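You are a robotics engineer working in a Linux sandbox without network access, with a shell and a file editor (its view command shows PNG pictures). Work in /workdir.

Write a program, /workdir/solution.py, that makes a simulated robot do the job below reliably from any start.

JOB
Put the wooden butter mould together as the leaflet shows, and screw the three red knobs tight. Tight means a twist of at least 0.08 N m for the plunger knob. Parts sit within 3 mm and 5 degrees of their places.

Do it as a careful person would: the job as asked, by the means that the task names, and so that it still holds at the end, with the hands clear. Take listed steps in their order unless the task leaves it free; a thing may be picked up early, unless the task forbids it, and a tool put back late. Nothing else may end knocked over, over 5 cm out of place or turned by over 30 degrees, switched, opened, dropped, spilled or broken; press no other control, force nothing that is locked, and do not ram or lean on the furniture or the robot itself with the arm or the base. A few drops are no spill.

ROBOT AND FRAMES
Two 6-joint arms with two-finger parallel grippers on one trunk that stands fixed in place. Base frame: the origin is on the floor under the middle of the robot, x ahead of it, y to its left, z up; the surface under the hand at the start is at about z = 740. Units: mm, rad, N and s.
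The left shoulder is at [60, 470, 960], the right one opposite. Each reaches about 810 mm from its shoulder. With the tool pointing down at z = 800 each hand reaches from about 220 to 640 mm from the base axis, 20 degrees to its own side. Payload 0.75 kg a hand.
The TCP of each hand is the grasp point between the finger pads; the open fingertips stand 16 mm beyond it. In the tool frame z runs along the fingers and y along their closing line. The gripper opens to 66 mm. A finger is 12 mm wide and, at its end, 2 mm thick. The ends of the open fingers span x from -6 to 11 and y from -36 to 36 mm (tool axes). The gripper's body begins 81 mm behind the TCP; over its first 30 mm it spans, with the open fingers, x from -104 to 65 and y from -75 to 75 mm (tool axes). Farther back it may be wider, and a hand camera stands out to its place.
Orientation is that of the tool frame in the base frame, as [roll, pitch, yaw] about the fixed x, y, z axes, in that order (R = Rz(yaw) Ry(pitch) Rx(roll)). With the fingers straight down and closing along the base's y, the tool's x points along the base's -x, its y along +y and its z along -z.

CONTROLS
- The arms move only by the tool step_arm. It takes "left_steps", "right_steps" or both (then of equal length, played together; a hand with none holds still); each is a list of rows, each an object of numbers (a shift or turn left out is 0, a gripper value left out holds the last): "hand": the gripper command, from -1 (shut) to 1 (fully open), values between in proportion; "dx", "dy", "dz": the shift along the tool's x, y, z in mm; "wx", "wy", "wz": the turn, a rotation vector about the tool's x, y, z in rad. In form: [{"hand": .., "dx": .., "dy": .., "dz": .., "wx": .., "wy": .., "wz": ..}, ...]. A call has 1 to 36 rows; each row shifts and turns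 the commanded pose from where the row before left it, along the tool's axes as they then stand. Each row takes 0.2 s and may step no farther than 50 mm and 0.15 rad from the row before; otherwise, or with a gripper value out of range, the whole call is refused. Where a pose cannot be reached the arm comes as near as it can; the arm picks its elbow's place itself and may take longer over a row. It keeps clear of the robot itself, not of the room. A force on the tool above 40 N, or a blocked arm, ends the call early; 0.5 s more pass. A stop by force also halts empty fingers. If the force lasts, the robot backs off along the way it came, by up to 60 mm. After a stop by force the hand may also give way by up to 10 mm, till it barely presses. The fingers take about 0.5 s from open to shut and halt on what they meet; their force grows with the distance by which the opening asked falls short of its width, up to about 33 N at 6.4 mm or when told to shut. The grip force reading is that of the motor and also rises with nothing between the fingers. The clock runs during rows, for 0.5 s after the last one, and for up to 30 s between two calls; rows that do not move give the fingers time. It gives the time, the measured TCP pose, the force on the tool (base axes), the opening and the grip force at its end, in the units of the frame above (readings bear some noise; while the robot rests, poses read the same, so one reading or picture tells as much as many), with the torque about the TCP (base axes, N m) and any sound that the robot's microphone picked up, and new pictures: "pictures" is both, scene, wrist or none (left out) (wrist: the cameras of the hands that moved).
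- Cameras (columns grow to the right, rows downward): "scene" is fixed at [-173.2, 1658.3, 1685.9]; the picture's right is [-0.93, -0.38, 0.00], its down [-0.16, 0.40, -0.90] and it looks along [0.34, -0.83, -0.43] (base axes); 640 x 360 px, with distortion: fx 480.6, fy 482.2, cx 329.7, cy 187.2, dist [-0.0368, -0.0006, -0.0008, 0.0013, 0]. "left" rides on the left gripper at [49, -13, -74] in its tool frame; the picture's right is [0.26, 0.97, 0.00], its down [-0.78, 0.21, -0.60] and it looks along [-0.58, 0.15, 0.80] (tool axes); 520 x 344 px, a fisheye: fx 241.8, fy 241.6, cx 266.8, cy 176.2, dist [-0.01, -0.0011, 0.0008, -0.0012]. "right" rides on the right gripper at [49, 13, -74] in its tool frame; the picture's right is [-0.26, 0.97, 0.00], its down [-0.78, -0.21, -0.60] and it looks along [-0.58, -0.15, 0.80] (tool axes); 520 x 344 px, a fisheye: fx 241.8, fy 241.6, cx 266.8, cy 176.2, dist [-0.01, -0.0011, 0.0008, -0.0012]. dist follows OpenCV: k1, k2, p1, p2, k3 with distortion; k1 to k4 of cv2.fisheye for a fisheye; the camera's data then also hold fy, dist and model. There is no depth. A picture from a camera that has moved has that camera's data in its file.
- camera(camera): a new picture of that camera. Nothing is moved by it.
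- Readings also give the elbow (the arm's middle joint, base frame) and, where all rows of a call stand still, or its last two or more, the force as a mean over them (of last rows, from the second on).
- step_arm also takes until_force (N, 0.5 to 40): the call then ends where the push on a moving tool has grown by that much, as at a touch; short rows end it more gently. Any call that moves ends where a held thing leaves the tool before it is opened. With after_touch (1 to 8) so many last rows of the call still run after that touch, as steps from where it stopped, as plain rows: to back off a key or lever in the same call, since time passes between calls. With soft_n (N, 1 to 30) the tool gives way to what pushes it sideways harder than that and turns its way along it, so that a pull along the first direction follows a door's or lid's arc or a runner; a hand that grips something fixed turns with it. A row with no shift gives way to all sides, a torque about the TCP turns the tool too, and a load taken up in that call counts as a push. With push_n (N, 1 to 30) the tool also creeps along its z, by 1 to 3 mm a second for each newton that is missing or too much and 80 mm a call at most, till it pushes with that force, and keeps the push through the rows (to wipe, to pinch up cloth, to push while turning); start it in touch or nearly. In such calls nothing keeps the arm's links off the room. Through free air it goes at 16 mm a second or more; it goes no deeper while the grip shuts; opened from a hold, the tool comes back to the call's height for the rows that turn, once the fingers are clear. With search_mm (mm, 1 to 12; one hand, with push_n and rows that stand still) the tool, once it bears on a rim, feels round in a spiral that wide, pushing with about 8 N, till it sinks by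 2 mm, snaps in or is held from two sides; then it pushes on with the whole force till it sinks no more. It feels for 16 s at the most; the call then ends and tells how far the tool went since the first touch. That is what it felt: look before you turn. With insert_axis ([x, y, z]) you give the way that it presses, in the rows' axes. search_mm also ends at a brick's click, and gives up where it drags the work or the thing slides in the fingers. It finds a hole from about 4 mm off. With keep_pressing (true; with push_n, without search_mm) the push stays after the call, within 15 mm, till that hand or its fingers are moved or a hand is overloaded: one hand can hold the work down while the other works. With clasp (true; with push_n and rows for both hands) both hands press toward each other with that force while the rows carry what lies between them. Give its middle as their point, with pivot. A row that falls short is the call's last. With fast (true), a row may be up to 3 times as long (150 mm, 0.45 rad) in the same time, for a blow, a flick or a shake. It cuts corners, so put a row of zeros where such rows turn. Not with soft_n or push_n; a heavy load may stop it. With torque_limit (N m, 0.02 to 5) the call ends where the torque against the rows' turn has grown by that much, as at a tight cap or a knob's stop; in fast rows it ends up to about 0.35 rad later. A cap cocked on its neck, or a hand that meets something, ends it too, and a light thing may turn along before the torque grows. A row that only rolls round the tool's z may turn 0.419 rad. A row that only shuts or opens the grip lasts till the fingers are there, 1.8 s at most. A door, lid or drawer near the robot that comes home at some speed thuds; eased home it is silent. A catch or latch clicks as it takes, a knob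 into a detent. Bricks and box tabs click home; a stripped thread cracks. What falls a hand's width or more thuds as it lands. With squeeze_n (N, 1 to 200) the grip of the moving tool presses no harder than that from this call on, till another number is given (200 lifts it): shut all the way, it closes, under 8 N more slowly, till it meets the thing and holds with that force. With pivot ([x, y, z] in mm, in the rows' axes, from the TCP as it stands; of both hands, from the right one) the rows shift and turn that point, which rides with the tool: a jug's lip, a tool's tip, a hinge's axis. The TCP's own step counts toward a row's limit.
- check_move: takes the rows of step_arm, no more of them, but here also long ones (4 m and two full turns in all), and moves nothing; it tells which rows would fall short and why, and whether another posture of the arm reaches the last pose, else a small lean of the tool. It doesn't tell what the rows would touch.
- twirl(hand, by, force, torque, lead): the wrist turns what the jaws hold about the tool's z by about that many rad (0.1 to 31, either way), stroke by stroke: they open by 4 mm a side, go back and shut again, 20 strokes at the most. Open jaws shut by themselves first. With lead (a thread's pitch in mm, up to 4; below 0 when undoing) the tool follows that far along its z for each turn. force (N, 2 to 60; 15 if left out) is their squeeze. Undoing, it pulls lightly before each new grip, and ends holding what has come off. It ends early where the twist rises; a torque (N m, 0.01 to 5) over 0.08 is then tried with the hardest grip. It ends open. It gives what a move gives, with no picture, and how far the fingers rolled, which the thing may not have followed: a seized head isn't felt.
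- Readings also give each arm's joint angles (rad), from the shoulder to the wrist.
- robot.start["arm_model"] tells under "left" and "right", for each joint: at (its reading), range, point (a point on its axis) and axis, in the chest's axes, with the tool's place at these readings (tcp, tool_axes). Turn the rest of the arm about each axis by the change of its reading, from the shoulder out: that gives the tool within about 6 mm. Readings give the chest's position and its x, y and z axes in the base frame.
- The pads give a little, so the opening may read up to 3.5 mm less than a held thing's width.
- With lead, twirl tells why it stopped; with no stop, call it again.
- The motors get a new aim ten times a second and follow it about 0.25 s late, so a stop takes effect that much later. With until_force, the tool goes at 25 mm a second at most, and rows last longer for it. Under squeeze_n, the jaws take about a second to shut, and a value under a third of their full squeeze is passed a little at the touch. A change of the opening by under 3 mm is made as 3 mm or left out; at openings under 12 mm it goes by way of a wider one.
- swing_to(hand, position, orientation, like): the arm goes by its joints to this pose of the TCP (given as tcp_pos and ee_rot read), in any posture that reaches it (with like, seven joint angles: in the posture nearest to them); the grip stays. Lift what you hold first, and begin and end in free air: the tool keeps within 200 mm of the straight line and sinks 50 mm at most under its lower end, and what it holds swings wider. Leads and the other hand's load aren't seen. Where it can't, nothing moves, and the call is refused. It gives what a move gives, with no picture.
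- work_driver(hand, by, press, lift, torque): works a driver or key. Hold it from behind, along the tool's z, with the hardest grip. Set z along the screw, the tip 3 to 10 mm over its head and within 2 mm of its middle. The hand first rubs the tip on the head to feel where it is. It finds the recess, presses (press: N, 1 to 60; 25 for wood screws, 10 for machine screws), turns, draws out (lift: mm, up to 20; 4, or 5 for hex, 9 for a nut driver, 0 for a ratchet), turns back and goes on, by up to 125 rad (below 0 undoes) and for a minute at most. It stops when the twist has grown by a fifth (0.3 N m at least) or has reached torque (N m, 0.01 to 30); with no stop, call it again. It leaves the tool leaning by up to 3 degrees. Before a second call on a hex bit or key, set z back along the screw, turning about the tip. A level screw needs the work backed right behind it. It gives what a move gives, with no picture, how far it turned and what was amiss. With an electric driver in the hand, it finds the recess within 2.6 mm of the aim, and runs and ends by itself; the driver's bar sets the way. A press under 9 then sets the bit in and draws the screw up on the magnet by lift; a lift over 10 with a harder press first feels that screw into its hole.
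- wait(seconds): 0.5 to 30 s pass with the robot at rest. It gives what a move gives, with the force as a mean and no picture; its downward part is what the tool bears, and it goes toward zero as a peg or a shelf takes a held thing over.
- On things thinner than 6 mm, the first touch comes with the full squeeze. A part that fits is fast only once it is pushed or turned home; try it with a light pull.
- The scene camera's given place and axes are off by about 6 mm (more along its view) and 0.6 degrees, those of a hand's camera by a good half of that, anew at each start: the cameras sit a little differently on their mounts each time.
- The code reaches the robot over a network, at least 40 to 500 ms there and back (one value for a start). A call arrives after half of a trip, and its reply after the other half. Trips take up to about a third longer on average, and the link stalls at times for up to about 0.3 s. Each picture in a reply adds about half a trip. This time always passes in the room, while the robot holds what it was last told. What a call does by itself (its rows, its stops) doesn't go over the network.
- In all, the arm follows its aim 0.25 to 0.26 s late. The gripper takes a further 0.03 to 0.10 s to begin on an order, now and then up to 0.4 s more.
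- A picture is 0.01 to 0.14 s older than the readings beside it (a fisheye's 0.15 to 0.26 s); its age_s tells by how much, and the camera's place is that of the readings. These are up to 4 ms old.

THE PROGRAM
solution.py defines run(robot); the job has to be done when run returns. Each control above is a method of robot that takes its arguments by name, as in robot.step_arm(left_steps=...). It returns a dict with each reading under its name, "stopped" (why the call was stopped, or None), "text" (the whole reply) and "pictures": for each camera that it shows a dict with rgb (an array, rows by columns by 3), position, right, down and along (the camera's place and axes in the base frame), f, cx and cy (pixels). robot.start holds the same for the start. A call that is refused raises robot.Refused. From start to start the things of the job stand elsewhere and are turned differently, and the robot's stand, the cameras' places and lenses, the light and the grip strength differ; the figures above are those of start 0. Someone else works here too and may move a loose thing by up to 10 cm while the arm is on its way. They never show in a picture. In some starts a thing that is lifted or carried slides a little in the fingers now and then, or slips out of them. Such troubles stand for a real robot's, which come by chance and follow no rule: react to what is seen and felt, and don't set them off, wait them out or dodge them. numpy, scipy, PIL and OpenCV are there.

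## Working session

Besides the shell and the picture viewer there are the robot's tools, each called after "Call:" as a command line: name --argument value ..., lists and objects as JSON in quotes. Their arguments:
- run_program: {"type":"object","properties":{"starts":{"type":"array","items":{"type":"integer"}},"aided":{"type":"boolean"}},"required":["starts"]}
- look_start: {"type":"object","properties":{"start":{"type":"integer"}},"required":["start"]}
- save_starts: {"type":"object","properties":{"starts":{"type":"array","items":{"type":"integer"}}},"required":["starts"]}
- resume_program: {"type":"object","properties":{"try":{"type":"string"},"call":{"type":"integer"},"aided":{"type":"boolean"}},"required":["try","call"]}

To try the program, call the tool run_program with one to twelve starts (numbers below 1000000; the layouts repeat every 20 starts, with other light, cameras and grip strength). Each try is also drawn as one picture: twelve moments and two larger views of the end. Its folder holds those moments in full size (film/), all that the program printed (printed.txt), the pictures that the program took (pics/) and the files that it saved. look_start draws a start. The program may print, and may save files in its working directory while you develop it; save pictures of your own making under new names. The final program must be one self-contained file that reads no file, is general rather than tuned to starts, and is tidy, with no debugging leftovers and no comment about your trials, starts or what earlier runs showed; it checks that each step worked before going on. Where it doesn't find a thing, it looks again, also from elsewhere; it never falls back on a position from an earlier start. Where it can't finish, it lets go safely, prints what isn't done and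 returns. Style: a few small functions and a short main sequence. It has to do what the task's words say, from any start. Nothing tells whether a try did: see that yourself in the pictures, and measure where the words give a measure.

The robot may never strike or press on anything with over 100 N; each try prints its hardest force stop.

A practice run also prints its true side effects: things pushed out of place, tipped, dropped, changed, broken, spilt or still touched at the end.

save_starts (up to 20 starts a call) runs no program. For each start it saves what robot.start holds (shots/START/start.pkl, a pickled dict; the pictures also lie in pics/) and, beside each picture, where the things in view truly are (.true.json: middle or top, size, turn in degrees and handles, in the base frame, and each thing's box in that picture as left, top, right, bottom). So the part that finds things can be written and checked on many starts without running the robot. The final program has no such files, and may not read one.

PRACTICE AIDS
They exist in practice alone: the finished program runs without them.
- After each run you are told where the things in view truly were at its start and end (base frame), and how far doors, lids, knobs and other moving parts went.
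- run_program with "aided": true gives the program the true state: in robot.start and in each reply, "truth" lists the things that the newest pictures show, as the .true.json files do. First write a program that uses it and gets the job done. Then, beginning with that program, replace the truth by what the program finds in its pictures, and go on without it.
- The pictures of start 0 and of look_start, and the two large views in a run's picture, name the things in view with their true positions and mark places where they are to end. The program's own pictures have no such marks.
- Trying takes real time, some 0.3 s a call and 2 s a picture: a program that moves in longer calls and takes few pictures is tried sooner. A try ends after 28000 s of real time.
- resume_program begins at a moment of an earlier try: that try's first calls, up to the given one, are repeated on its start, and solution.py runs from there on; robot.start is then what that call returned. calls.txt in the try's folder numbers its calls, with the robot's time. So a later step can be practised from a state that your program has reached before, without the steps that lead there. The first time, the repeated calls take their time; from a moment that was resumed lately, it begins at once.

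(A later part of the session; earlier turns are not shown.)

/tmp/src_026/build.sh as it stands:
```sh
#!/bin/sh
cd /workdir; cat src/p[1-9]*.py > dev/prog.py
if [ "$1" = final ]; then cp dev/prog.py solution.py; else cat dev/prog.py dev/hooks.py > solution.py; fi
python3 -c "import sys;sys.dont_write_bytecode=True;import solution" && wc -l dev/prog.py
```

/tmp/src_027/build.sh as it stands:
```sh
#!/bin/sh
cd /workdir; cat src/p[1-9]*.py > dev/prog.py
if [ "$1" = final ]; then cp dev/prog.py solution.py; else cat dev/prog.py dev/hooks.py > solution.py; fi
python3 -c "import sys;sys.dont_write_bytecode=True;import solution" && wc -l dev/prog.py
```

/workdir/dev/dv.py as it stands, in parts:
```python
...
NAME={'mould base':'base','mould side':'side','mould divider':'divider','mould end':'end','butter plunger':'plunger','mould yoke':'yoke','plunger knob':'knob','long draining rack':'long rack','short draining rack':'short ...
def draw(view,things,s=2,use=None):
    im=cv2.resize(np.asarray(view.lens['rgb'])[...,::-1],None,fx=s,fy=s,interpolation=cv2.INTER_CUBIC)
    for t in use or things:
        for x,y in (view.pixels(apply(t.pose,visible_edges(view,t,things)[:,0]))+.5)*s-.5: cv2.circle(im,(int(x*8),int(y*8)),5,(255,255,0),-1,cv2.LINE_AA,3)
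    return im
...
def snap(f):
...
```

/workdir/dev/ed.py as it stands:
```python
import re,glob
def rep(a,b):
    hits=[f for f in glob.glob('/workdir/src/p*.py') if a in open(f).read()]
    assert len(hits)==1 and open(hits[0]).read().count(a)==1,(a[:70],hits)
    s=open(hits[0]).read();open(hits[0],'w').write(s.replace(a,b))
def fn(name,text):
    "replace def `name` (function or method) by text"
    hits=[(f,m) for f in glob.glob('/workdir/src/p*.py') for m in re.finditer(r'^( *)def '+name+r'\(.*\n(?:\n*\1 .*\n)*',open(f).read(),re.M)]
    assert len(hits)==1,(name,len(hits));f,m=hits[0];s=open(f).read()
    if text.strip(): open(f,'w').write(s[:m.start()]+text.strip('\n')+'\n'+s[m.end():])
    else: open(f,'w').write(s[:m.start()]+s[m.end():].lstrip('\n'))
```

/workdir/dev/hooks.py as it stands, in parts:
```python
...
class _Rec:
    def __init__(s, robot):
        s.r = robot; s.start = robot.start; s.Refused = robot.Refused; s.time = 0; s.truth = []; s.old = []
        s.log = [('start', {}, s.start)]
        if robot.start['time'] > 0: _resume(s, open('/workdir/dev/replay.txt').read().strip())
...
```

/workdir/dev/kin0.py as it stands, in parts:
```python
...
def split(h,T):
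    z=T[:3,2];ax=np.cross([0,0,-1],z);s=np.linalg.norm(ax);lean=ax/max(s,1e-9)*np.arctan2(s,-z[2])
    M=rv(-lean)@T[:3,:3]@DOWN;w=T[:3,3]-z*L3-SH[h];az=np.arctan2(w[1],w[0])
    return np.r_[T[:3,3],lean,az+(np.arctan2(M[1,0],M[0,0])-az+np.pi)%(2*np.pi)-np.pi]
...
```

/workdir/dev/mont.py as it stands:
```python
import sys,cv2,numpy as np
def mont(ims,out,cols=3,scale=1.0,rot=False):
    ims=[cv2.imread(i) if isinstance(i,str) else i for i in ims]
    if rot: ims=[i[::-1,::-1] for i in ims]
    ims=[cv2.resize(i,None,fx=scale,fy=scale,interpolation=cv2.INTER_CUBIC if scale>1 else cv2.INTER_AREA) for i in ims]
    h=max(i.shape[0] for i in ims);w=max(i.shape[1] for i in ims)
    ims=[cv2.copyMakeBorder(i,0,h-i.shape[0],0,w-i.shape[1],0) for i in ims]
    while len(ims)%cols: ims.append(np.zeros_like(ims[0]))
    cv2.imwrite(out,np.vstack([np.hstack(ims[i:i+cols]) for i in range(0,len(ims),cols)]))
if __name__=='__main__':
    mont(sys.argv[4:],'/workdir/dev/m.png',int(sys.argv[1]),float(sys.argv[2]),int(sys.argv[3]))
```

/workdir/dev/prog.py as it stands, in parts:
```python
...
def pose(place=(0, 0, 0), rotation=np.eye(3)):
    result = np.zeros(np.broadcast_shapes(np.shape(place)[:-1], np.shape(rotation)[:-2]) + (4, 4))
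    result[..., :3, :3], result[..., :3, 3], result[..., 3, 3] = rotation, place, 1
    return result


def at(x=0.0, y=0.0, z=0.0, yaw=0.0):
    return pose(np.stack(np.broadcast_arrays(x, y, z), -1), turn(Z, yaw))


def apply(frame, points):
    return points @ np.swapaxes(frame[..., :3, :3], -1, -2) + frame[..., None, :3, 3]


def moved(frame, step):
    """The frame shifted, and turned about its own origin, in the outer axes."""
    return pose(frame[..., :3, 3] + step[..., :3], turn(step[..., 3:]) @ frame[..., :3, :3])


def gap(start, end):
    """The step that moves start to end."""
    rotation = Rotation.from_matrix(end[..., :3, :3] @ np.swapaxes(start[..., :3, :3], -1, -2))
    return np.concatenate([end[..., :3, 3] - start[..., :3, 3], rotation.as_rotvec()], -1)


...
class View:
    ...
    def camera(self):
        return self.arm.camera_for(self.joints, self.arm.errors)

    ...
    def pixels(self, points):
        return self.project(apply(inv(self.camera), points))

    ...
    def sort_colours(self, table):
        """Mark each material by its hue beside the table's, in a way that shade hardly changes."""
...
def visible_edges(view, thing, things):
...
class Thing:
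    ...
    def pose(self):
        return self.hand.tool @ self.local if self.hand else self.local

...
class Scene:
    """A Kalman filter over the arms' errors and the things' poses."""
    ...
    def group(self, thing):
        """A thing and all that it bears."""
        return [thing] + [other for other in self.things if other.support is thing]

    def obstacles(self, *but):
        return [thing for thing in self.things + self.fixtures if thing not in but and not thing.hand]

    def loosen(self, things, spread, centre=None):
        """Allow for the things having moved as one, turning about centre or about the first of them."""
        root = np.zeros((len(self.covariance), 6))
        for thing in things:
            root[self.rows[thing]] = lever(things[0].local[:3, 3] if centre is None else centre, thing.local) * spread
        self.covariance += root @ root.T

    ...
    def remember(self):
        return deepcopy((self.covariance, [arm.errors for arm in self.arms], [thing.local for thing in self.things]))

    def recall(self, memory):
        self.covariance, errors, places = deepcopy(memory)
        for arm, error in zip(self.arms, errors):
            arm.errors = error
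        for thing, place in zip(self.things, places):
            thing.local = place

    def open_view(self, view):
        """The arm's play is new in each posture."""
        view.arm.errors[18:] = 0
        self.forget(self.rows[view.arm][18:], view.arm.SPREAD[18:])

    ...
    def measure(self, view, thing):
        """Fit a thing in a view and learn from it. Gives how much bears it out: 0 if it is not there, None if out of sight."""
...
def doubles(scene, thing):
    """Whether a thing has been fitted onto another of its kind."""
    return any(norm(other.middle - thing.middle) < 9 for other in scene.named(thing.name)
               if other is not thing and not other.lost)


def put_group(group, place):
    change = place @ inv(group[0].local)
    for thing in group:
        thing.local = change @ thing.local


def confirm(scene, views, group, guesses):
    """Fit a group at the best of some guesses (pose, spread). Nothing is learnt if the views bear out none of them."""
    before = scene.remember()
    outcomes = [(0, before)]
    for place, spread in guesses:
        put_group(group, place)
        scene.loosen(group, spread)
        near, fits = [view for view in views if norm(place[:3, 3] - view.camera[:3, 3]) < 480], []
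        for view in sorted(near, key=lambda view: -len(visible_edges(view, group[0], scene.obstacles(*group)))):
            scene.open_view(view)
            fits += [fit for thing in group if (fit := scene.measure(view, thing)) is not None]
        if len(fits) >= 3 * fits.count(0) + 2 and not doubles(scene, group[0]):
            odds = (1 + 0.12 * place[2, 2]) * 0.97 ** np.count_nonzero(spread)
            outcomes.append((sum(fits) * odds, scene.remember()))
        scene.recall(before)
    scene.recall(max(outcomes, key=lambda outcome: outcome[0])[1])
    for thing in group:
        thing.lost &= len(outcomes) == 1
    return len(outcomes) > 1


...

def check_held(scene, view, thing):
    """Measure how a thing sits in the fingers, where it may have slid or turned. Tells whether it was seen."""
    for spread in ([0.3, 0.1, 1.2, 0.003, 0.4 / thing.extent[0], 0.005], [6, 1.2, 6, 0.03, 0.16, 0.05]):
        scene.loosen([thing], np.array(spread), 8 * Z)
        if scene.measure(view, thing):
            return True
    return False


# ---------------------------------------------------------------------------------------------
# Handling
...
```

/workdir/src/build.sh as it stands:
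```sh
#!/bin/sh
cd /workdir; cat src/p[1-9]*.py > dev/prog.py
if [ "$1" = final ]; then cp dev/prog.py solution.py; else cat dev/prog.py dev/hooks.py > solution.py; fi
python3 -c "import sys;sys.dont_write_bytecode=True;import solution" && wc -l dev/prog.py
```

```bash
cd /workdir; cat dev/rp.py; cat dev/tr.sh dev/th.py; ls runs | tail -25; grep -n "m plunger" runs/028_start24/trace.txt | head -20 | cut -c1-150
```

```text
"offline replay: rp.py run func[,func] -> /tmp/rp/<run>/snap_NNNN_<func>.pkl with the call's arguments"
import os,sys,pickle,types
os.environ['OMP_NUM_THREADS']=os.environ['OPENBLAS_NUM_THREADS']='1'
run=sys.argv[1];L=pickle.load(open(f'/workdir/runs/{run}/log.pkl','rb'))
os.makedirs(f'/tmp/rp/{run}',exist_ok=True);os.chdir(f'/tmp/rp/{run}')
m=types.ModuleType('sol');sys.modules['sol']=m;exec(open(f'/workdir/runs/{run}/solution.py').read(),m.__dict__)
class R:
    start=L[0][2];i=0
    class Refused(Exception):pass
    def __getattr__(s,n):
        def f(**k):
            R.i+=1;assert L[R.i][0]==n and L[R.i][1].keys()==k.keys(),(R.i,k,L[R.i][1]);return L[R.i][2]
        return f
for f in sys.argv[2].split(','): m._wrap(f,lambda *a,f=f,**k:m._snap(f,*a))
m._overlay=lambda *a:None
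m.run(R());print(R.i,len(L))
#!/bin/sh
# tr.sh run from to
awk -v a=$2 -v b=$3 '{n=substr($1,2)+0} n>=a&&n<=b' runs/$1/trace.txt | cut -c1-${W:-150}
"truth history: th.py run name from to"
import pickle,sys
L=pickle.load(open(f'/workdir/runs/{sys.argv[1]}/log.pkl','rb'))
seen=[]
for i in range(int(sys.argv[3]),min(len(L),int(sys.argv[4]))):
    if L[i][1].get('pictures'):
        s=[(*map(round,t['centre']),round(t['yaw']),t['tilt']) for t in L[i][2].get('truth',[]) if sys.argv[2] in t['name']]
        new=[x for x in s if not any(max(abs(a-b) for a,b in zip(x,y))<3 for y in seen[-12:])]
        if new: print(i,*new,end='; ')
        seen+=new
print()
026_start20
026_start22
026_start23
026_start33
026_start47
027_start14
027_start15
027_start16
027_start18
027_start19
027_start40
027_start41
027_start43
028_start23
028_start24
028_start29
028_start30
028_start31
028_start32
028_start37
028_start67
028_start902
028_start905
028_start906
028_start908
335:[420 t545]      m plunger True [0.7  0.75 1.84] [ 0.04 -0.52  0.    0.   -0.   -0.17]
350:[438 t567]      m plunger True [0.68 0.64 1.34] [ 0.77  0.29 -0.87  0.03  0.67  0.09]
380:[458 t588]      m plunger True [0.67 0.57 0.39] [-0.19  0.   -0.35 -0.3   0.17 -0.39]
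386:[465 t604]      m plunger True [0.67 0.83 1.06] [-0.93  0.98  0.    0.    0.   -0.51]
403:[485 t627]      m plunger True [0.69 0.82 2.23] [ 0.41 -0.3   0.08  0.51 -0.18 -0.3 ]
413:[498 t645]      m plunger True [0.69 0.69 0.32] [-0.44 -0.02  0.    0.    0.   -0.01]
428:[516 t667]      m plunger False [ 0.43  0.97 34.42] [ 0. -0. -0. -0.  0.  0.]
429:[516 t667]      m plunger True [0.56 0.95 9.51] [ 9.26  3.92  5.79 -4.76  3.44  1.31]
439:[523 t675]      m plunger True [0.57 0.79 6.95] [ 0.77  0.83  1.35 -0.68  0.07 -0.29]
450:[530 t684]      m plunger True [0.5  0.77 7.07] [ 0.2   0.93 -1.2  -0.77 -0.47  0.1 ]
461:[537 t692]      m plunger False [0.45 0.75 5.9 ] [-0.  0. -0. -0. -0. -0.]
462:[537 t692]      m plunger True [ 0.61  0.98 24.04] [-8.97 -1.51 23.2   2.4  -6.67 -6.66]
476:[547 t704]      m plunger False [ 0.47  0.95 32.82] [-0. -0.  0.  0. -0.  0.]
477:[547 t704]      m plunger True [0.64 0.97 6.72] [-16.11  -3.36   0.5    2.83 -10.75  -4.23]
507:[581 t755]      m plunger True [0.65 0.6  1.1 ] [-0.68  0.76  0.   -0.   -0.    0.21]
515:[581 t755]      m plunger True [0.67 0.6  0.18] [ 0.07  0.3   0.    0.   -0.    0.01]
523:[581 t755]      m plunger True [0.66 0.6  0.4 ] [ 0.04 -0.15  0.   -0.    0.    0.01]
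531:[600 t790]      m plunger False [0.39 0.46 0.14] [ 0.  0.  0. -0.  0. -0.]
532:[600 t790]      m plunger False [0.24 0.44 1.73] [ 0.  0.  0. -0. -0. -0.]
533:[600 t790]      m plunger False [0.47 0.41 3.42] [ 0.  0.  0. -0.  0. -0.]
```

```bash
cd /workdir; ls /tmp/rp 2>/dev/null | tr '\n' ' '; for r in runs/02[678]_*; do echo -n "$r: "; grep cpu $r/trace.txt | tr '\n' ' '; awk '/ m /{k=$1; if(pk==k && pn==$4 && pf=="False" && first) printf "%s(%s,%s) ", k,$4,$5; first=(pk!=k); pk=k; pn=$4; pf=$5}' $r/trace.txt | cut -c1-200; echo; done
```

```text
020_start27 021_start27 021_start913 runs/026_start17: [352 t525] cpu 56.935820527000004 [277(end,False) 

runs/026_start20: [1418 t1993] cpu 188.690524418 [516(plunger,False) [610(plunger,False) [619(plunger,False) [1010(knob,False) 

runs/026_start22: [1244 t2025] cpu 111.897127406 
runs/026_start23: [1025 t1467] cpu 129.61482822 [51(base,False) [515(plunger,False) [751(knob,True) [819(knob,True) 

runs/026_start33: [1323 t1647] cpu 105.07334987099999 
runs/026_start47: [624 t836] cpu 88.486821321 [520(plunger,False) [529(plunger,False) [549(plunger,False) 

runs/027_start14: [1807 t2011] cpu 127.89310517199999 
runs/027_start15: [1524 t2019] cpu 155.526997498 
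runs/027_start16: [1556 t1994] cpu 160.413349375 
runs/027_start18: [1452 t1770] cpu 143.234657158 
runs/027_start19: [1598 t1983] cpu 131.169809431 [733(yoke,True) 

runs/027_start40: [2303 t2883] cpu 173.4518697 [858(knob,False) 

runs/027_start41: [1551 t2302] cpu 122.821366064 
runs/027_start43: [1509 t1901] cpu 143.043146018 
runs/028_start23: [1428 t1977] cpu 147.568117516 
runs/028_start24: [834 t1243] cpu 199.140340619 [516(plunger,True) [537(plunger,True) [547(plunger,True) [600(plunger,False) [706(plunger,False) [724(plunger,False) [830(plunger,False) 

runs/028_start29: [1299 t1835] cpu 144.421879719 [495(plunger,False) 

runs/028_start30: [1205 t1879] cpu 132.88483977700002 [623(yoke,False) 

runs/028_start31: [1192 t1689] cpu 137.020368282 [477(plunger,True) [490(plunger,False) [767(knob,False) 

runs/028_start32: [1269 t1924] cpu 143.37854611100002 [588(plunger,False) [833(yoke,True) 

runs/028_start37: [1373 t1930] cpu 158.50170062 [1158(knob,False) 

runs/028_start67: [1320 t1921] cpu 127.281842873 [267(divider,True) [472(plunger,False) [737(yoke,True) [776(yoke,True) 

runs/028_start902: [2048 t2716] cpu 304.80860478200003 
runs/028_start905: [2451 t4213] cpu 417.87969335 [194(side,False) [336(side,False) [826(end,False) [878(end,False) [1397(yoke,True) [1622(knob,True) 

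runs/028_start906: [1575 t2294] cpu 350.54970497700003 [530(end,True) [806(plunger,False) [849(plunger,False) [1196(knob,True) [1202(knob,False) [1227(knob,False) [1252(knob,False) [1277(knob,False) [1302(knob,False) [1327(knob,False) [1352(knob,False) [1

runs/028_start908: [918 t1402] cpu 193.688742089 [142(plunger,False) [914(end,False) 
```

```bash
cd /workdir/dev; (printf '%s\n' 028_start24 028_start31 028_start67 028_start32 027_start19 026_start23 | xargs -P2 -I{} sh -c 'timeout 500 python3 rp.py {} check_held 2>&1 | tail -1 | cut -c1-200'); ls /tmp/rp/028_start24 | head -50 | tr '\n' ' '
```

```text
1192 1193
834 835
1320 1321
1269 1270
1598 1599
1025 1026
log.pkl snap_0139_adv.pkl snap_0139_id_base.pkl snap_0167_check_held.pkl snap_0186_adv.pkl snap_0210_check_held.pkl snap_0226_adv.pkl snap_0253_check_held.pkl snap_0279_adv.pkl snap_0303_check_held.pkl snap_0327_adv.pkl snap_0350_check_held.pkl snap_0367_adv.pkl snap_0390_check_held.pkl snap_0409_adv.pkl snap_0438_check_held.pkl snap_0458_adv.pkl snap_0485_check_held.pkl snap_0492_adv.pkl snap_0516_check_held.pkl snap_0523_check_held.pkl snap_0530_check_held.pkl snap_0537_check_held.pkl snap_0547_check_held.pkl snap_0581_id_base.pkl snap_0600_id_plunger.pkl snap_0706_id_plunger.pkl snap_0724_id_plunger.pkl snap_0830_id_plunger.pkl trace.txt 
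```

```bash
cd /workdir; cp -r src /tmp/src_028; cd src; PYTHONPATH=../dev python3 - <<'E'
from ed import *
rep('''    def open_view(self, view):''','''    def best_of(self, attempt, cases):
        """Make an attempt for each case, and keep only what the best-scoring one learnt. Tells whether any scored."""
        best, before = 0, self.remember()
        outcome = before
        for case in cases:
            if (score := attempt(*case)) > best:
                best, outcome = score, self.remember()
            self.recall(before)
        self.recall(outcome)
        return best > 0

    def open_view(self, view):''')
fn('confirm','''def confirm(scene, views, group, guesses):
    """Fit a group at the best of some guesses (pose, spread). Nothing is learnt if the views bear out none of them."""
    def attempt(place, spread):
        put_group(group, place)
        scene.loosen(group, spread)
        near, fits = [view for view in views if norm(place[:3, 3] - view.camera[:3, 3]) < 480], []
        for view in sorted(near, key=lambda view: -len(visible_edges(view, group[0], scene.obstacles(*group)))):
            scene.open_view(view)
            fits += [fit for thing in group if (fit := scene.measure(view, thing)) is not None]
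        if len(fits) < 3 * fits.count(0) + 2 or doubles(scene, group[0]):
            return 0
        return sum(fits) * (1 + 0.12 * place[2, 2]) * 0.97 ** np.count_nonzero(spread)

    found = scene.best_of(attempt, guesses)
    for thing in group:
        thing.lost &= not found
    return found
''')
fn('check_held','''def check_held(scene, view, thing):
    """Measure how a thing sits in the fingers, where it may have slid down or turned. Tells whether it was seen."""
    def attempt(drop, spread, odds):
        thing.local = at(z=drop) @ thing.local
        scene.loosen([thing], np.array(spread), 8 * Z)
        return odds * (scene.measure(view, thing) or 0)

    firm, loose = [0.3, 0.1, 1.2, 0.003, 0.4 / thing.extent[0], 0.005], [3, 0.6, 4, 0.02, 0.12, 0.04]
    return scene.best_of(attempt, [(0, firm, 1.2)] + [(drop, loose, 1) for drop in (2, 10, 19)])
''')
E
./build.sh; cd ../dev; cat > h6.py <<'E'
"held fits with slid priors"
from dv import *
R=np.random.default_rng(1)
deg=lambda g:g*[1,1,1,57.3,57.3,57.3]
sc=[]
bo=Scene.best_of
def spy(self,attempt,cases):
    sc.clear()
    return bo(self,lambda *c:(sc.append(attempt(*c)),sc[-1])[1],cases)
Scene.best_of=spy
for f in sys.argv[1:]:
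    s,v,t,tr=snap(f); d=dict(v.__dict__);v.__init__(v.arm,v.lens);v.__dict__.update(d);v.sort_colours(s.table_colour[v.arm])
    m=s.remember();p=t.local;t0=time.time();r=check_held(s,v,t);ref=t.local;dt=time.time()-t0
    u=min([u for u in tr if NAME.get(u['name'])==t.name],key=lambda u:norm(u['centre']-t.middle))
    o=f"{f.split('/')[-2][-7:]} {f.split('snap_')[1][:4]} {t.name[:5]:5} {int(r)} {np.array(sc).round()} err {(t.middle-u['centre']).round(1)} |"
    if r:
      for k in range(3):
        s.recall(m);st=np.r_[R.normal()*2,0,-R.uniform(2,24),0,R.normal()*.08,0]
        t.local=at(z=8)@moved(pose(),st)@at(z=-8)@ref;r2=check_held(s,v,t);e=gap(ref,t.local)
        e=norm(e[:3])+norm(e[3:5])*t.extent[0]
        o+=f" {st[2]:.0f}:{e:.1f}"+("" if e<2 else f" BAD{np.array(sc).round()}")
    print(o,flush=True)
E
(python3 h6.py /tmp/rp/028_start24/*held.pkl /tmp/rp/028_start31/*held.pkl > /tmp/a.txt &  python3 h6.py /tmp/rp/028_start67/*held.pkl /tmp/rp/026_start23/*held.pkl > /tmp/b.txt; wait); cat /tmp/a.txt /tmp/b.txt | cut -c1-190
```

```text
1713 dev/prog.py
start24 0167 side  1 [51. 43. 43.  0.] err [-3.2 -5.4  1.3] | -23:0.2 -9:0.1 -11:0.1
start24 0210 side  1 [51. 41. 42. 43.] err [-4.1 -4.2 -0.3] | -19:0.1 -19:0.2 -5:0.5
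start24 0253 divid 1 [27. 21. 25. 26.] err [-2.1 -4.2  0.2] | -8:2.6 BAD[28. 25. 27. 25.] -13:2.3 BAD[11. 25. 26. 21.] -18:5.5 BAD[ 0.  0. 17. 23.]
start24 0303 divid 1 [31. 23. 27. 16.] err [-3.4 -3.3 -1. ] | -6:0.7 -16:1.7 -22:1.7
start24 0350 end   1 [26. 22. 21. 22.] err [-3.6 -5.9  0.5] | -12:0.4 -21:0.2 -20:0.6
start24 0390 end   1 [26. 21. 21. 19.] err [-3.  -3.6 -0.5] | -19:0.6 -17:0.4 -20:0.2
start24 0438 plung 1 [26. 22. 22. 22.] err [-3.6 -5.5 -0.3] | -21:0.2 -12:0.1 -16:0.1
start24 0485 plung 1 [39. 33. 33. 32.] err [ 0.5 -6.1  0.8] | -8:0.1 -20:0.4 -13:0.2
start24 0516 plung 1 [ 0. 13. 23. 24.] err [-3.7 -4.  -1.2] | -15:0.2 -22:0.3 -17:0.1
start24 0523 plung 1 [16. 20. 11. 25.] err [-3.8 -3.   1.7] | -7:0.9 -20:0.5 -9:0.9
start24 0530 plung 1 [ 0.  0. 10. 11.] err [-5.5 -2.9  0.5] | -11:2.3 BAD[ 8. 26. 13. 13.] -11:2.2 BAD[11. 26. 14. 13.] -10:2.2 BAD[18. 26. 13. 14.]
start24 0537 plung 1 [ 0. 10.  0. 10.] err [-6.3 -2.4  2.8] | -11:3.6 BAD[ 0. 10. 10. 11.] -20:1.2 -6:5.1 BAD[ 0. 11.  0. 11.]
start24 0547 plung 1 [ 0. 13.  0.  6.] err [-5.3 -3.3  0.3] | -8:3.3 BAD[13. 10. 10. 10.] -19:1.2 -10:0.9
start31 0158 side  1 [43. 35. 35. 16.] err [-6.6  1.3  2.5] | -12:0.2 -18:0.4 -10:0.5
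start31 0198 side  1 [51. 42. 41. 41.] err [-5.1  2.2  2.1] | -8:0.4 -15:0.4 -19:0.3
start31 0204 side  1 [50. 42. 41. 42.] err [-5.1  1.2  1.1] | -22:0.3 -4:0.3 -5:0.3
start31 0245 divid 1 [28. 25. 24. 15.] err [-5.4  2.1 -0.1] | -8:0.7 -5:0.8 -8:0.7
start31 0260 divid 1 [29. 25. 24. 23.] err [-5.7  1.4 -0.9] | -11:11.0 BAD[13. 19. 21. 19.] -11:0.1 -17:0.1
start31 0301 divid 1 [24. 20. 22. 17.] err [-4.8  1.1 -0.5] | -11:0.4 -24:0.2 -16:0.2
start31 0348 end   1 [31. 24. 23. 22.] err [-5.3  2.7  0.4] | -13:0.3 -23:0.3 -12:0.3
start31 0401 end   1 [29. 26. 26. 18.] err [-5.9  0.7 -0.1] | -2:0.1 -21:0.4 -16:0.2
start31 0447 plung 1 [20. 10. 21.  0.] err [-10.1  -0.8  -0.8] | -3:1.1 -12:1.0 -14:0.7
start31 0477 plung 1 [ 0.  9.  9. 17.] err [-4.9  3.  -1.3] | -15:0.2 -15:5.7 BAD[8. 8. 9. 9.] -8:0.1
start31 0490 plung 1 [0. 8. 8. 0.] err [-9.5 -0.6  0.3] | -14:1.6 -15:0.8 -17:18.9 BAD[10.  0.  0.  0.]
start31 0496 plung 1 [21. 16. 17.  9.] err [-3.3  1.4 -1.4] | -23:0.2 -5:0.1 -5:0.1
start31 0525 plung 1 [21.  9.  0.  0.] err [-4.5  2.6 -0.3] | -6:0.7 -23:0.6 -17:8.6 BAD[ 0.  7. 10.  9.]
start31 0578 plung 1 [28. 20. 10. 19.] err [-4.8  1.7 -0.6] | -2:0.7 -4:0.8 -8:0.8
start31 0624 plung 1 [27. 23. 24.  0.] err [-5.   1.9  0.2] | -18:0.2 -3:0.4 -5:0.5
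start31 0731 yoke  1 [53. 44. 44. 21.] err [-4.2  1.6  1. ] | -4:0.4 -12:0.6 -2:0.9
start31 0742 yoke  1 [52. 45. 45. 46.] err [-4.9  1.8  1. ] | -4:0.5 -9:0.6 -9:0.5
start31 0809 knob  1 [15. 12. 12. 12.] err [-5.1  1.9 -0.7] | -22:0.9 -4:0.7 -16:0.8
start31 0932 knob  1 [13. 11. 11. 11.] err [-4.9  1.2 -0.1] | -20:1.4 -17:1.4 -3:1.0
start31 1057 knob  1 [13. 12. 11. 10.] err [-2.6  2.3  0.1] | -16:0.2 -19:0.1 -8:0.9
start31 1096 knob  1 [13. 11. 10. 11.] err [-5.7  0.9  0.3] | -13:0.9 -23:0.9 -3:0.6
start67 0173 side  1 [48. 41. 43. 42.] err [2.2 0.5 0.9] | -23:0.1 -9:0.1 -11:0.1
start67 0179 side  1 [56. 46. 46. 47.] err [2.1 0.2 1.6] | -19:0.2 -19:0.1 -5:0.1
start67 0218 side  1 [46. 37. 37.  0.] err [1.2 0.5 1.2] | -8:0.6 -13:0.1 -18:0.2
start67 0224 side  1 [54. 45. 45. 47.] err [ 2.1 -0.3  1. ] | -6:1.0 -16:0.2 -22:0.3
start67 0267 divid 1 [ 0. 20. 25. 24.] err [2.2 0.4 0.4] | -12:0.5 -21:0.3 -20:0.0
start67 0310 divid 1 [27. 22. 22.  0.] err [1.4 0.5 0.5] | -19:0.4 -17:0.3 -20:0.4
start67 0325 divid 1 [27. 23. 23. 24.] err [ 1.7 -0.7  0. ] | -21:0.6 -12:0.6 -16:0.7
start67 0345 divid 1 [28. 24. 25.  0.] err [ 1.9 -0.2  1. ] | -8:0.5 -20:0.3 -13:0.3
start67 0397 end   1 [49. 41. 41. 41.] err [ 2.2  0.9 -0.2] | -15:0.1 -22:0.3 -17:0.2
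start67 0441 end   1 [30. 26. 25.  0.] err [ 2.2 -0.9 -0.4] | -7:0.1 -20:0.2 -9:0.1
start67 0514 plung 1 [13. 17. 16.  0.] err [-0.3  4.1  0.1] | -11:8.3 BAD[19. 17. 18.  0.] -11:0.7 -10:0.7
start67 0567 plung 1 [24. 20.  9.  0.] err [ 3.1 -0.4  1.4] | -11:5.5 BAD[ 0. 10.  7.  7.] -20:14.2 BAD[ 0. 16. 10.  7.] -6:0.3
start67 0622 plung 1 [21. 17. 18.  0.] err [ 2.6 -0.2  0.5] | -8:0.2 -19:0.3 -10:0.2
start67 0679 yoke  1 [52. 43. 43.  0.] err [ 2.6 -0.5  0.2] | -12:0.6 -18:0.6 -10:0.7
start67 0705 yoke  1 [52. 42. 42. 43.] err [ 2.8 -0.2  0.9] | -8:0.5 -15:0.6 -19:0.6
start67 0716 yoke  1 [50. 41. 41. 43.] err [ 2.2 -0.9  0.7] | -22:0.1 -4:0.2 -5:0.5
start67 0737 yoke  1 [ 0. 43. 43. 43.] err [ 2.3 -0.4 -0.3] | -8:0.4 -5:0.1 -8:0.2
start67 0756 yoke  1 [52. 44. 43.  0.] err [ 2.   0.1 -0. ] | -11:0.5 -11:0.5 -17:0.5
start67 0776 yoke  1 [ 0. 44. 44. 44.] err [1.8 0.9 0.2] | -11:0.2 -24:0.2 -16:0.2
start67 0833 yoke  1 [53. 44. 45. 44.] err [ 2.2 -0.5  1. ] | -13:0.7 -23:0.9 -12:0.9
start67 0893 knob  1 [12. 10. 11. 11.] err [ 2.1 -0.7 -1. ] | -2:0.9 -21:1.4 -16:0.9
start67 1030 knob  1 [11. 10. 10. 10.] err [ 3.7 -0.3 -0.9] | -3:2.2 BAD[11. 10. 10. 10.] -12:1.1 -14:0.5
start67 1181 knob  1 [15. 12. 12. 11.] err [ 5.4  1.2 -0.5] | -15:0.1 -15:0.2 -8:0.4
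start67 1215 knob  1 [11. 10.  9.  8.] err [ 2.5  0.1 -0.7] | -14:0.6 -15:0.6 -17:0.6
start23 0190 side  1 [46. 39. 42. 42.] err [-1.4  1.7  1.5] | -23:0.2 -5:0.4 -5:0.4
start23 0194 side  1 [56. 49. 47. 23.] err [-0.6  2.2  0.3] | -6:0.0 -23:0.0 -17:0.0
start23 0232 side  1 [48. 39. 40.  0.] err [-0.9  1.1  0.4] | -2:0.3 -4:0.1 -8:1.4
start23 0236 side  1 [51. 43. 43. 44.] err [-1.2  0.9  1.1] | -18:0.2 -3:0.1 -5:0.3
start23 0270 divid 1 [30. 27. 23. 25.] err [-1.6  1.5  1. ] | -4:1.7 -12:0.6 -2:0.7
start23 0312 divid 1 [25. 24. 22.  0.] err [-0.4  0.6  0.4] | -4:0.4 -9:0.3 -9:0.2
start23 0356 end   1 [55. 47. 47. 47.] err [-1.5  2.3  0.1] | -22:0.4 -4:0.3 -16:0.3
start23 0395 end   1 [15. 13. 10.  9.] err [2.1 2.5 1. ] | -20:0.6 -17:0.7 -3:3.1 BAD[14.  9. 13.  8.]
start23 0422 end   1 [24. 21. 20. 10.] err [0.8 1.3 0. ] | -16:0.2 -19:0.3 -8:0.1
start23 0470 plung 1 [20.  9. 17.  0.] err [-0.1  1.6  0.3] | -13:6.2 BAD[0. 9. 8. 9.] -23:9.5 BAD[ 0. 18.  8.  9.] -3:0.3
start23 0515 plung 1 [ 0. 12. 18. 17.] err [-0.1  0.2 -0.1] | -16:0.2 -23:6.4 BAD[ 0.  0.  0. 14.] -3:1.3
start23 0519 plung 1 [11. 11. 11.  8.] err [-2.3  3.2 -4.1] | -5:1.9 -10:1.9 -3:1.0
start23 0544 plung 1 [23.  0. 20.  9.] err [ 0.1  0.4 -0.5] | -8:9.2 BAD[ 0.  0.  0. 10.] -8:0.2 -18:0.1
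start23 0593 plung 1 [41. 34. 34.  0.] err [-2.6  3.2  0.3] | -20:0.1 -6:0.1 -13:0.2
start23 0622 plung 1 [21. 17.  0.  0.] err [-0.8  1.3  0.3] | -7:1.6 -22:0.9 -6:1.2
start23 0702 yoke  1 [49. 42. 41. 43.] err [-1.5  1.2  0.7] | -16:1.1 -20:1.1 -20:1.5
start23 0706 yoke  1 [57. 49. 48. 48.] err [-1.5  1.4 -0. ] | -6:1.6 -16:1.7 -6:1.8
start23 0743 knob  1 [13. 11. 11. 10.] err [-0.4  0.9  0.2] | -11:1.5 -17:2.3 BAD[ 0. 12. 12. 11.] -23:1.6
start23 0751 knob  1 [ 0. 14.  0.  0.] err [-0.4  1.7 -0.8] | -6:0.8 -16:0.2 -12:0.3
start23 0758 knob  1 [12. 10. 10.  0.] err [ 0.4  1.6 -1.4] | -24:1.0 -20:1.3 -8:1.1
start23 0766 knob  1 [17. 14. 14. 13.] err [ 0.3  1.4 -1.2] | -16:0.3 -7:0.6 -11:0.2
start23 0790 knob  1 [10.  9.  9.  8.] err [-0.6  1.3 -0.7] | -6:1.5 -4:1.3 -18:1.4
start23 0800 knob  1 [12. 10. 11. 10.] err [-0.1  0.5 -0.1] | -17:0.5 -18:1.0 -8:1.3
start23 0833 knob  1 [11. 12. 11. 12.] err [-1.3  1.1 -0. ] | -5:0.7 -12:0.2 -14:0.1
start23 0847 knob  1 [13. 12. 11. 12.] err [-1.4  1.3 -0. ] | -4:0.3 -14:0.5 -18:1.0
start23 0865 knob  1 [15. 13. 13. 13.] err [-1.   1.7  0.8] | -22:0.5 -6:1.1 -19:0.5
start23 0884 knob  1 [15. 13. 13. 13.] err [-1.4  1.1 -0.7] | -14:0.4 -6:0.3 -8:0.3
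start23 0898 knob  1 [16. 13. 14. 14.] err [-0.6  1.9 -0.1] | -18:0.4 -18:0.5 -8:0.4
start23 0912 knob  1 [14. 13. 12.  0.] err [-1.   1.9 -0.3] | -22:0.9 -4:0.7 -22:0.9
start23 0932 knob  1 [13. 12. 12. 13.] err [-0.9  1.7 -0.6] | -2:0.4 -2:0.3 -14:0.4
start23 0955 knob  1 [13. 10. 10. 11.] err [-0.8  1.4 -0.5] | -7:0.3 -22:0.6 -19:0.6
start23 0975 knob  1 [12. 10. 10.  0.] err [ 0.1  1.7 -0.4] | -3:0.4 -9:0.6 -10:0.9
start23 0993 knob  1 [11. 10.  9. 10.] err [-0.4  1.2 -0.2] | -9:0.8 -17:0.4 -18:0.5
```

```bash
cd /workdir/dev; cat > h7.py <<'E'
from dv import *
ims=[]
for a in sys.argv[1:]:
    r,n=a.split(':');f=glob.glob(f'/tmp/rp/*start{r}/snap_{n}_check_held.pkl')[0]
    s,v,t,tr=snap(f); d=dict(v.__dict__);v.__init__(v.arm,v.lens);v.__dict__.update(d);v.sort_colours(s.table_colour[v.arm])
    check_held(s,v,t)
    p=v.pixels(apply(t.pose,25*Z))[0]*3
    for use in ([s.things[-1]],[t]):
        ims.append(cv2.getRectSubPix(draw(v,s.things,3,use),(420,420),tuple(map(float,p))))
mont(ims,'m.png',4,1,True)
E
python3 h7.py 24:0537 24:0547 31:0447 31:0490 31:0525 67:0514 67:0567 23:0519
```

```text
(no output)
```

View /workdir/dev/m.png

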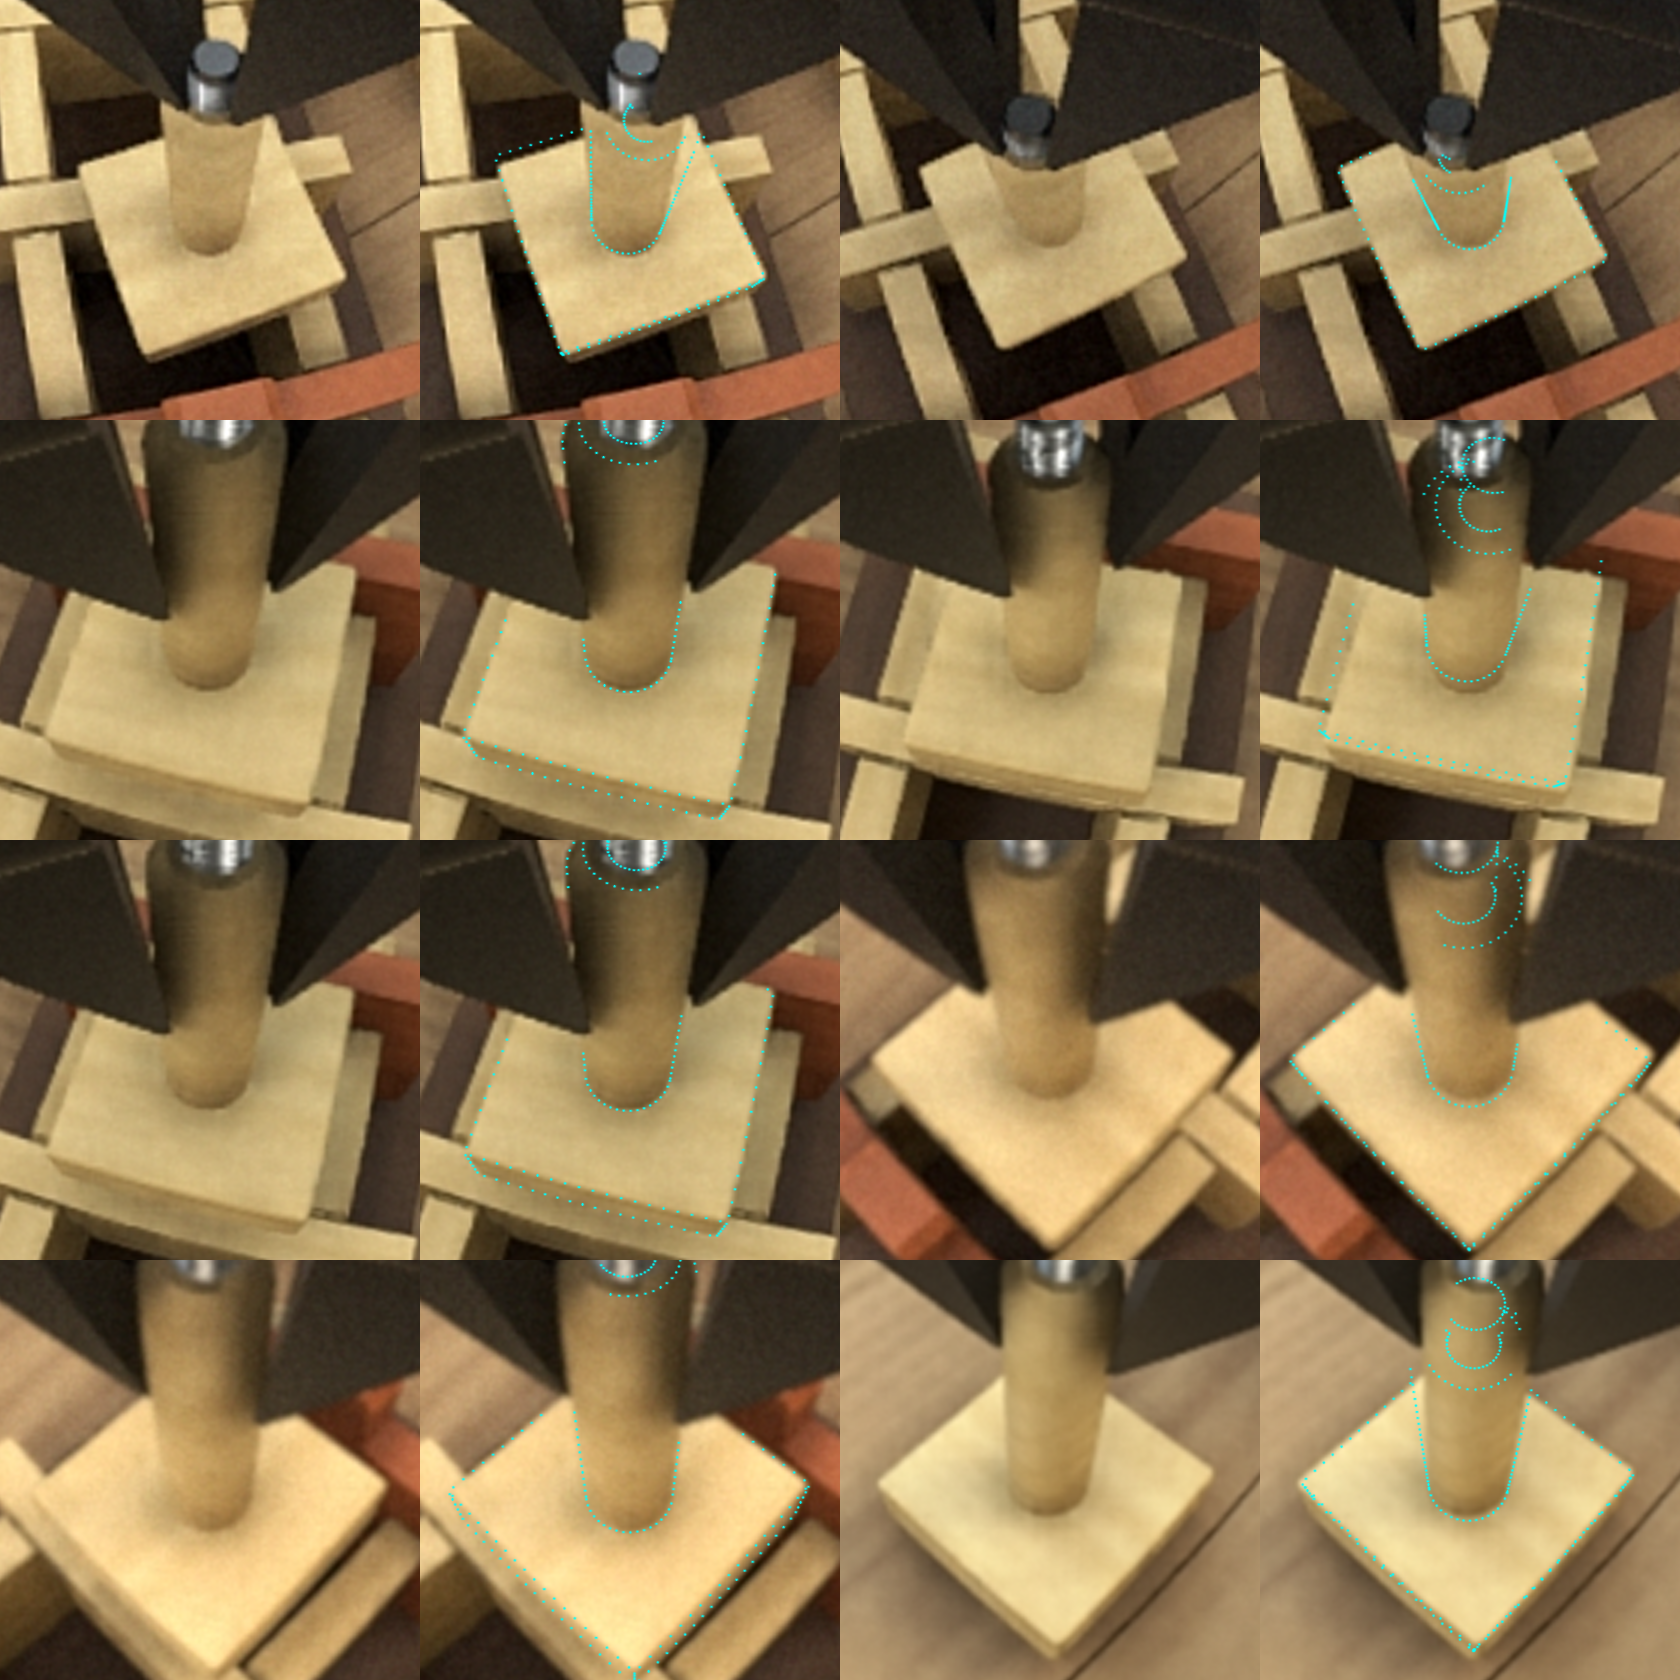

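```bash
cd /workdir/dev; cat > h8.py <<'E'
from dv import *
ims=[]
for a in sys.argv[1:]:
    r,n=a.split(':');f=glob.glob(f'/tmp/rp/*start{r}/snap_{n}_check_held.pkl')[0]
    s,v,t,tr=snap(f); d=dict(v.__dict__);v.__init__(v.arm,v.lens);v.__dict__.update(d);v.sort_colours(s.table_colour[v.arm])
    p=v.pixels(apply(t.pose,55*Z))[0]*2
    im=draw(v,s.things,2,[t]);ims.append(cv2.getRectSubPix(im,(330,400),tuple(map(float,p))))
    m=np.uint8(np.dstack([v.colours['white'],v.colours['pale'],~v.free])*200)
    ims.append(cv2.getRectSubPix(cv2.resize(m,None,fx=2,fy=2),(330,400),tuple(map(float,p))))
mont(ims,'m.png',4,1,True)
E
python3 h8.py 24:0438 31:0447 67:0514 23:0470
```

```text
(no output)
```

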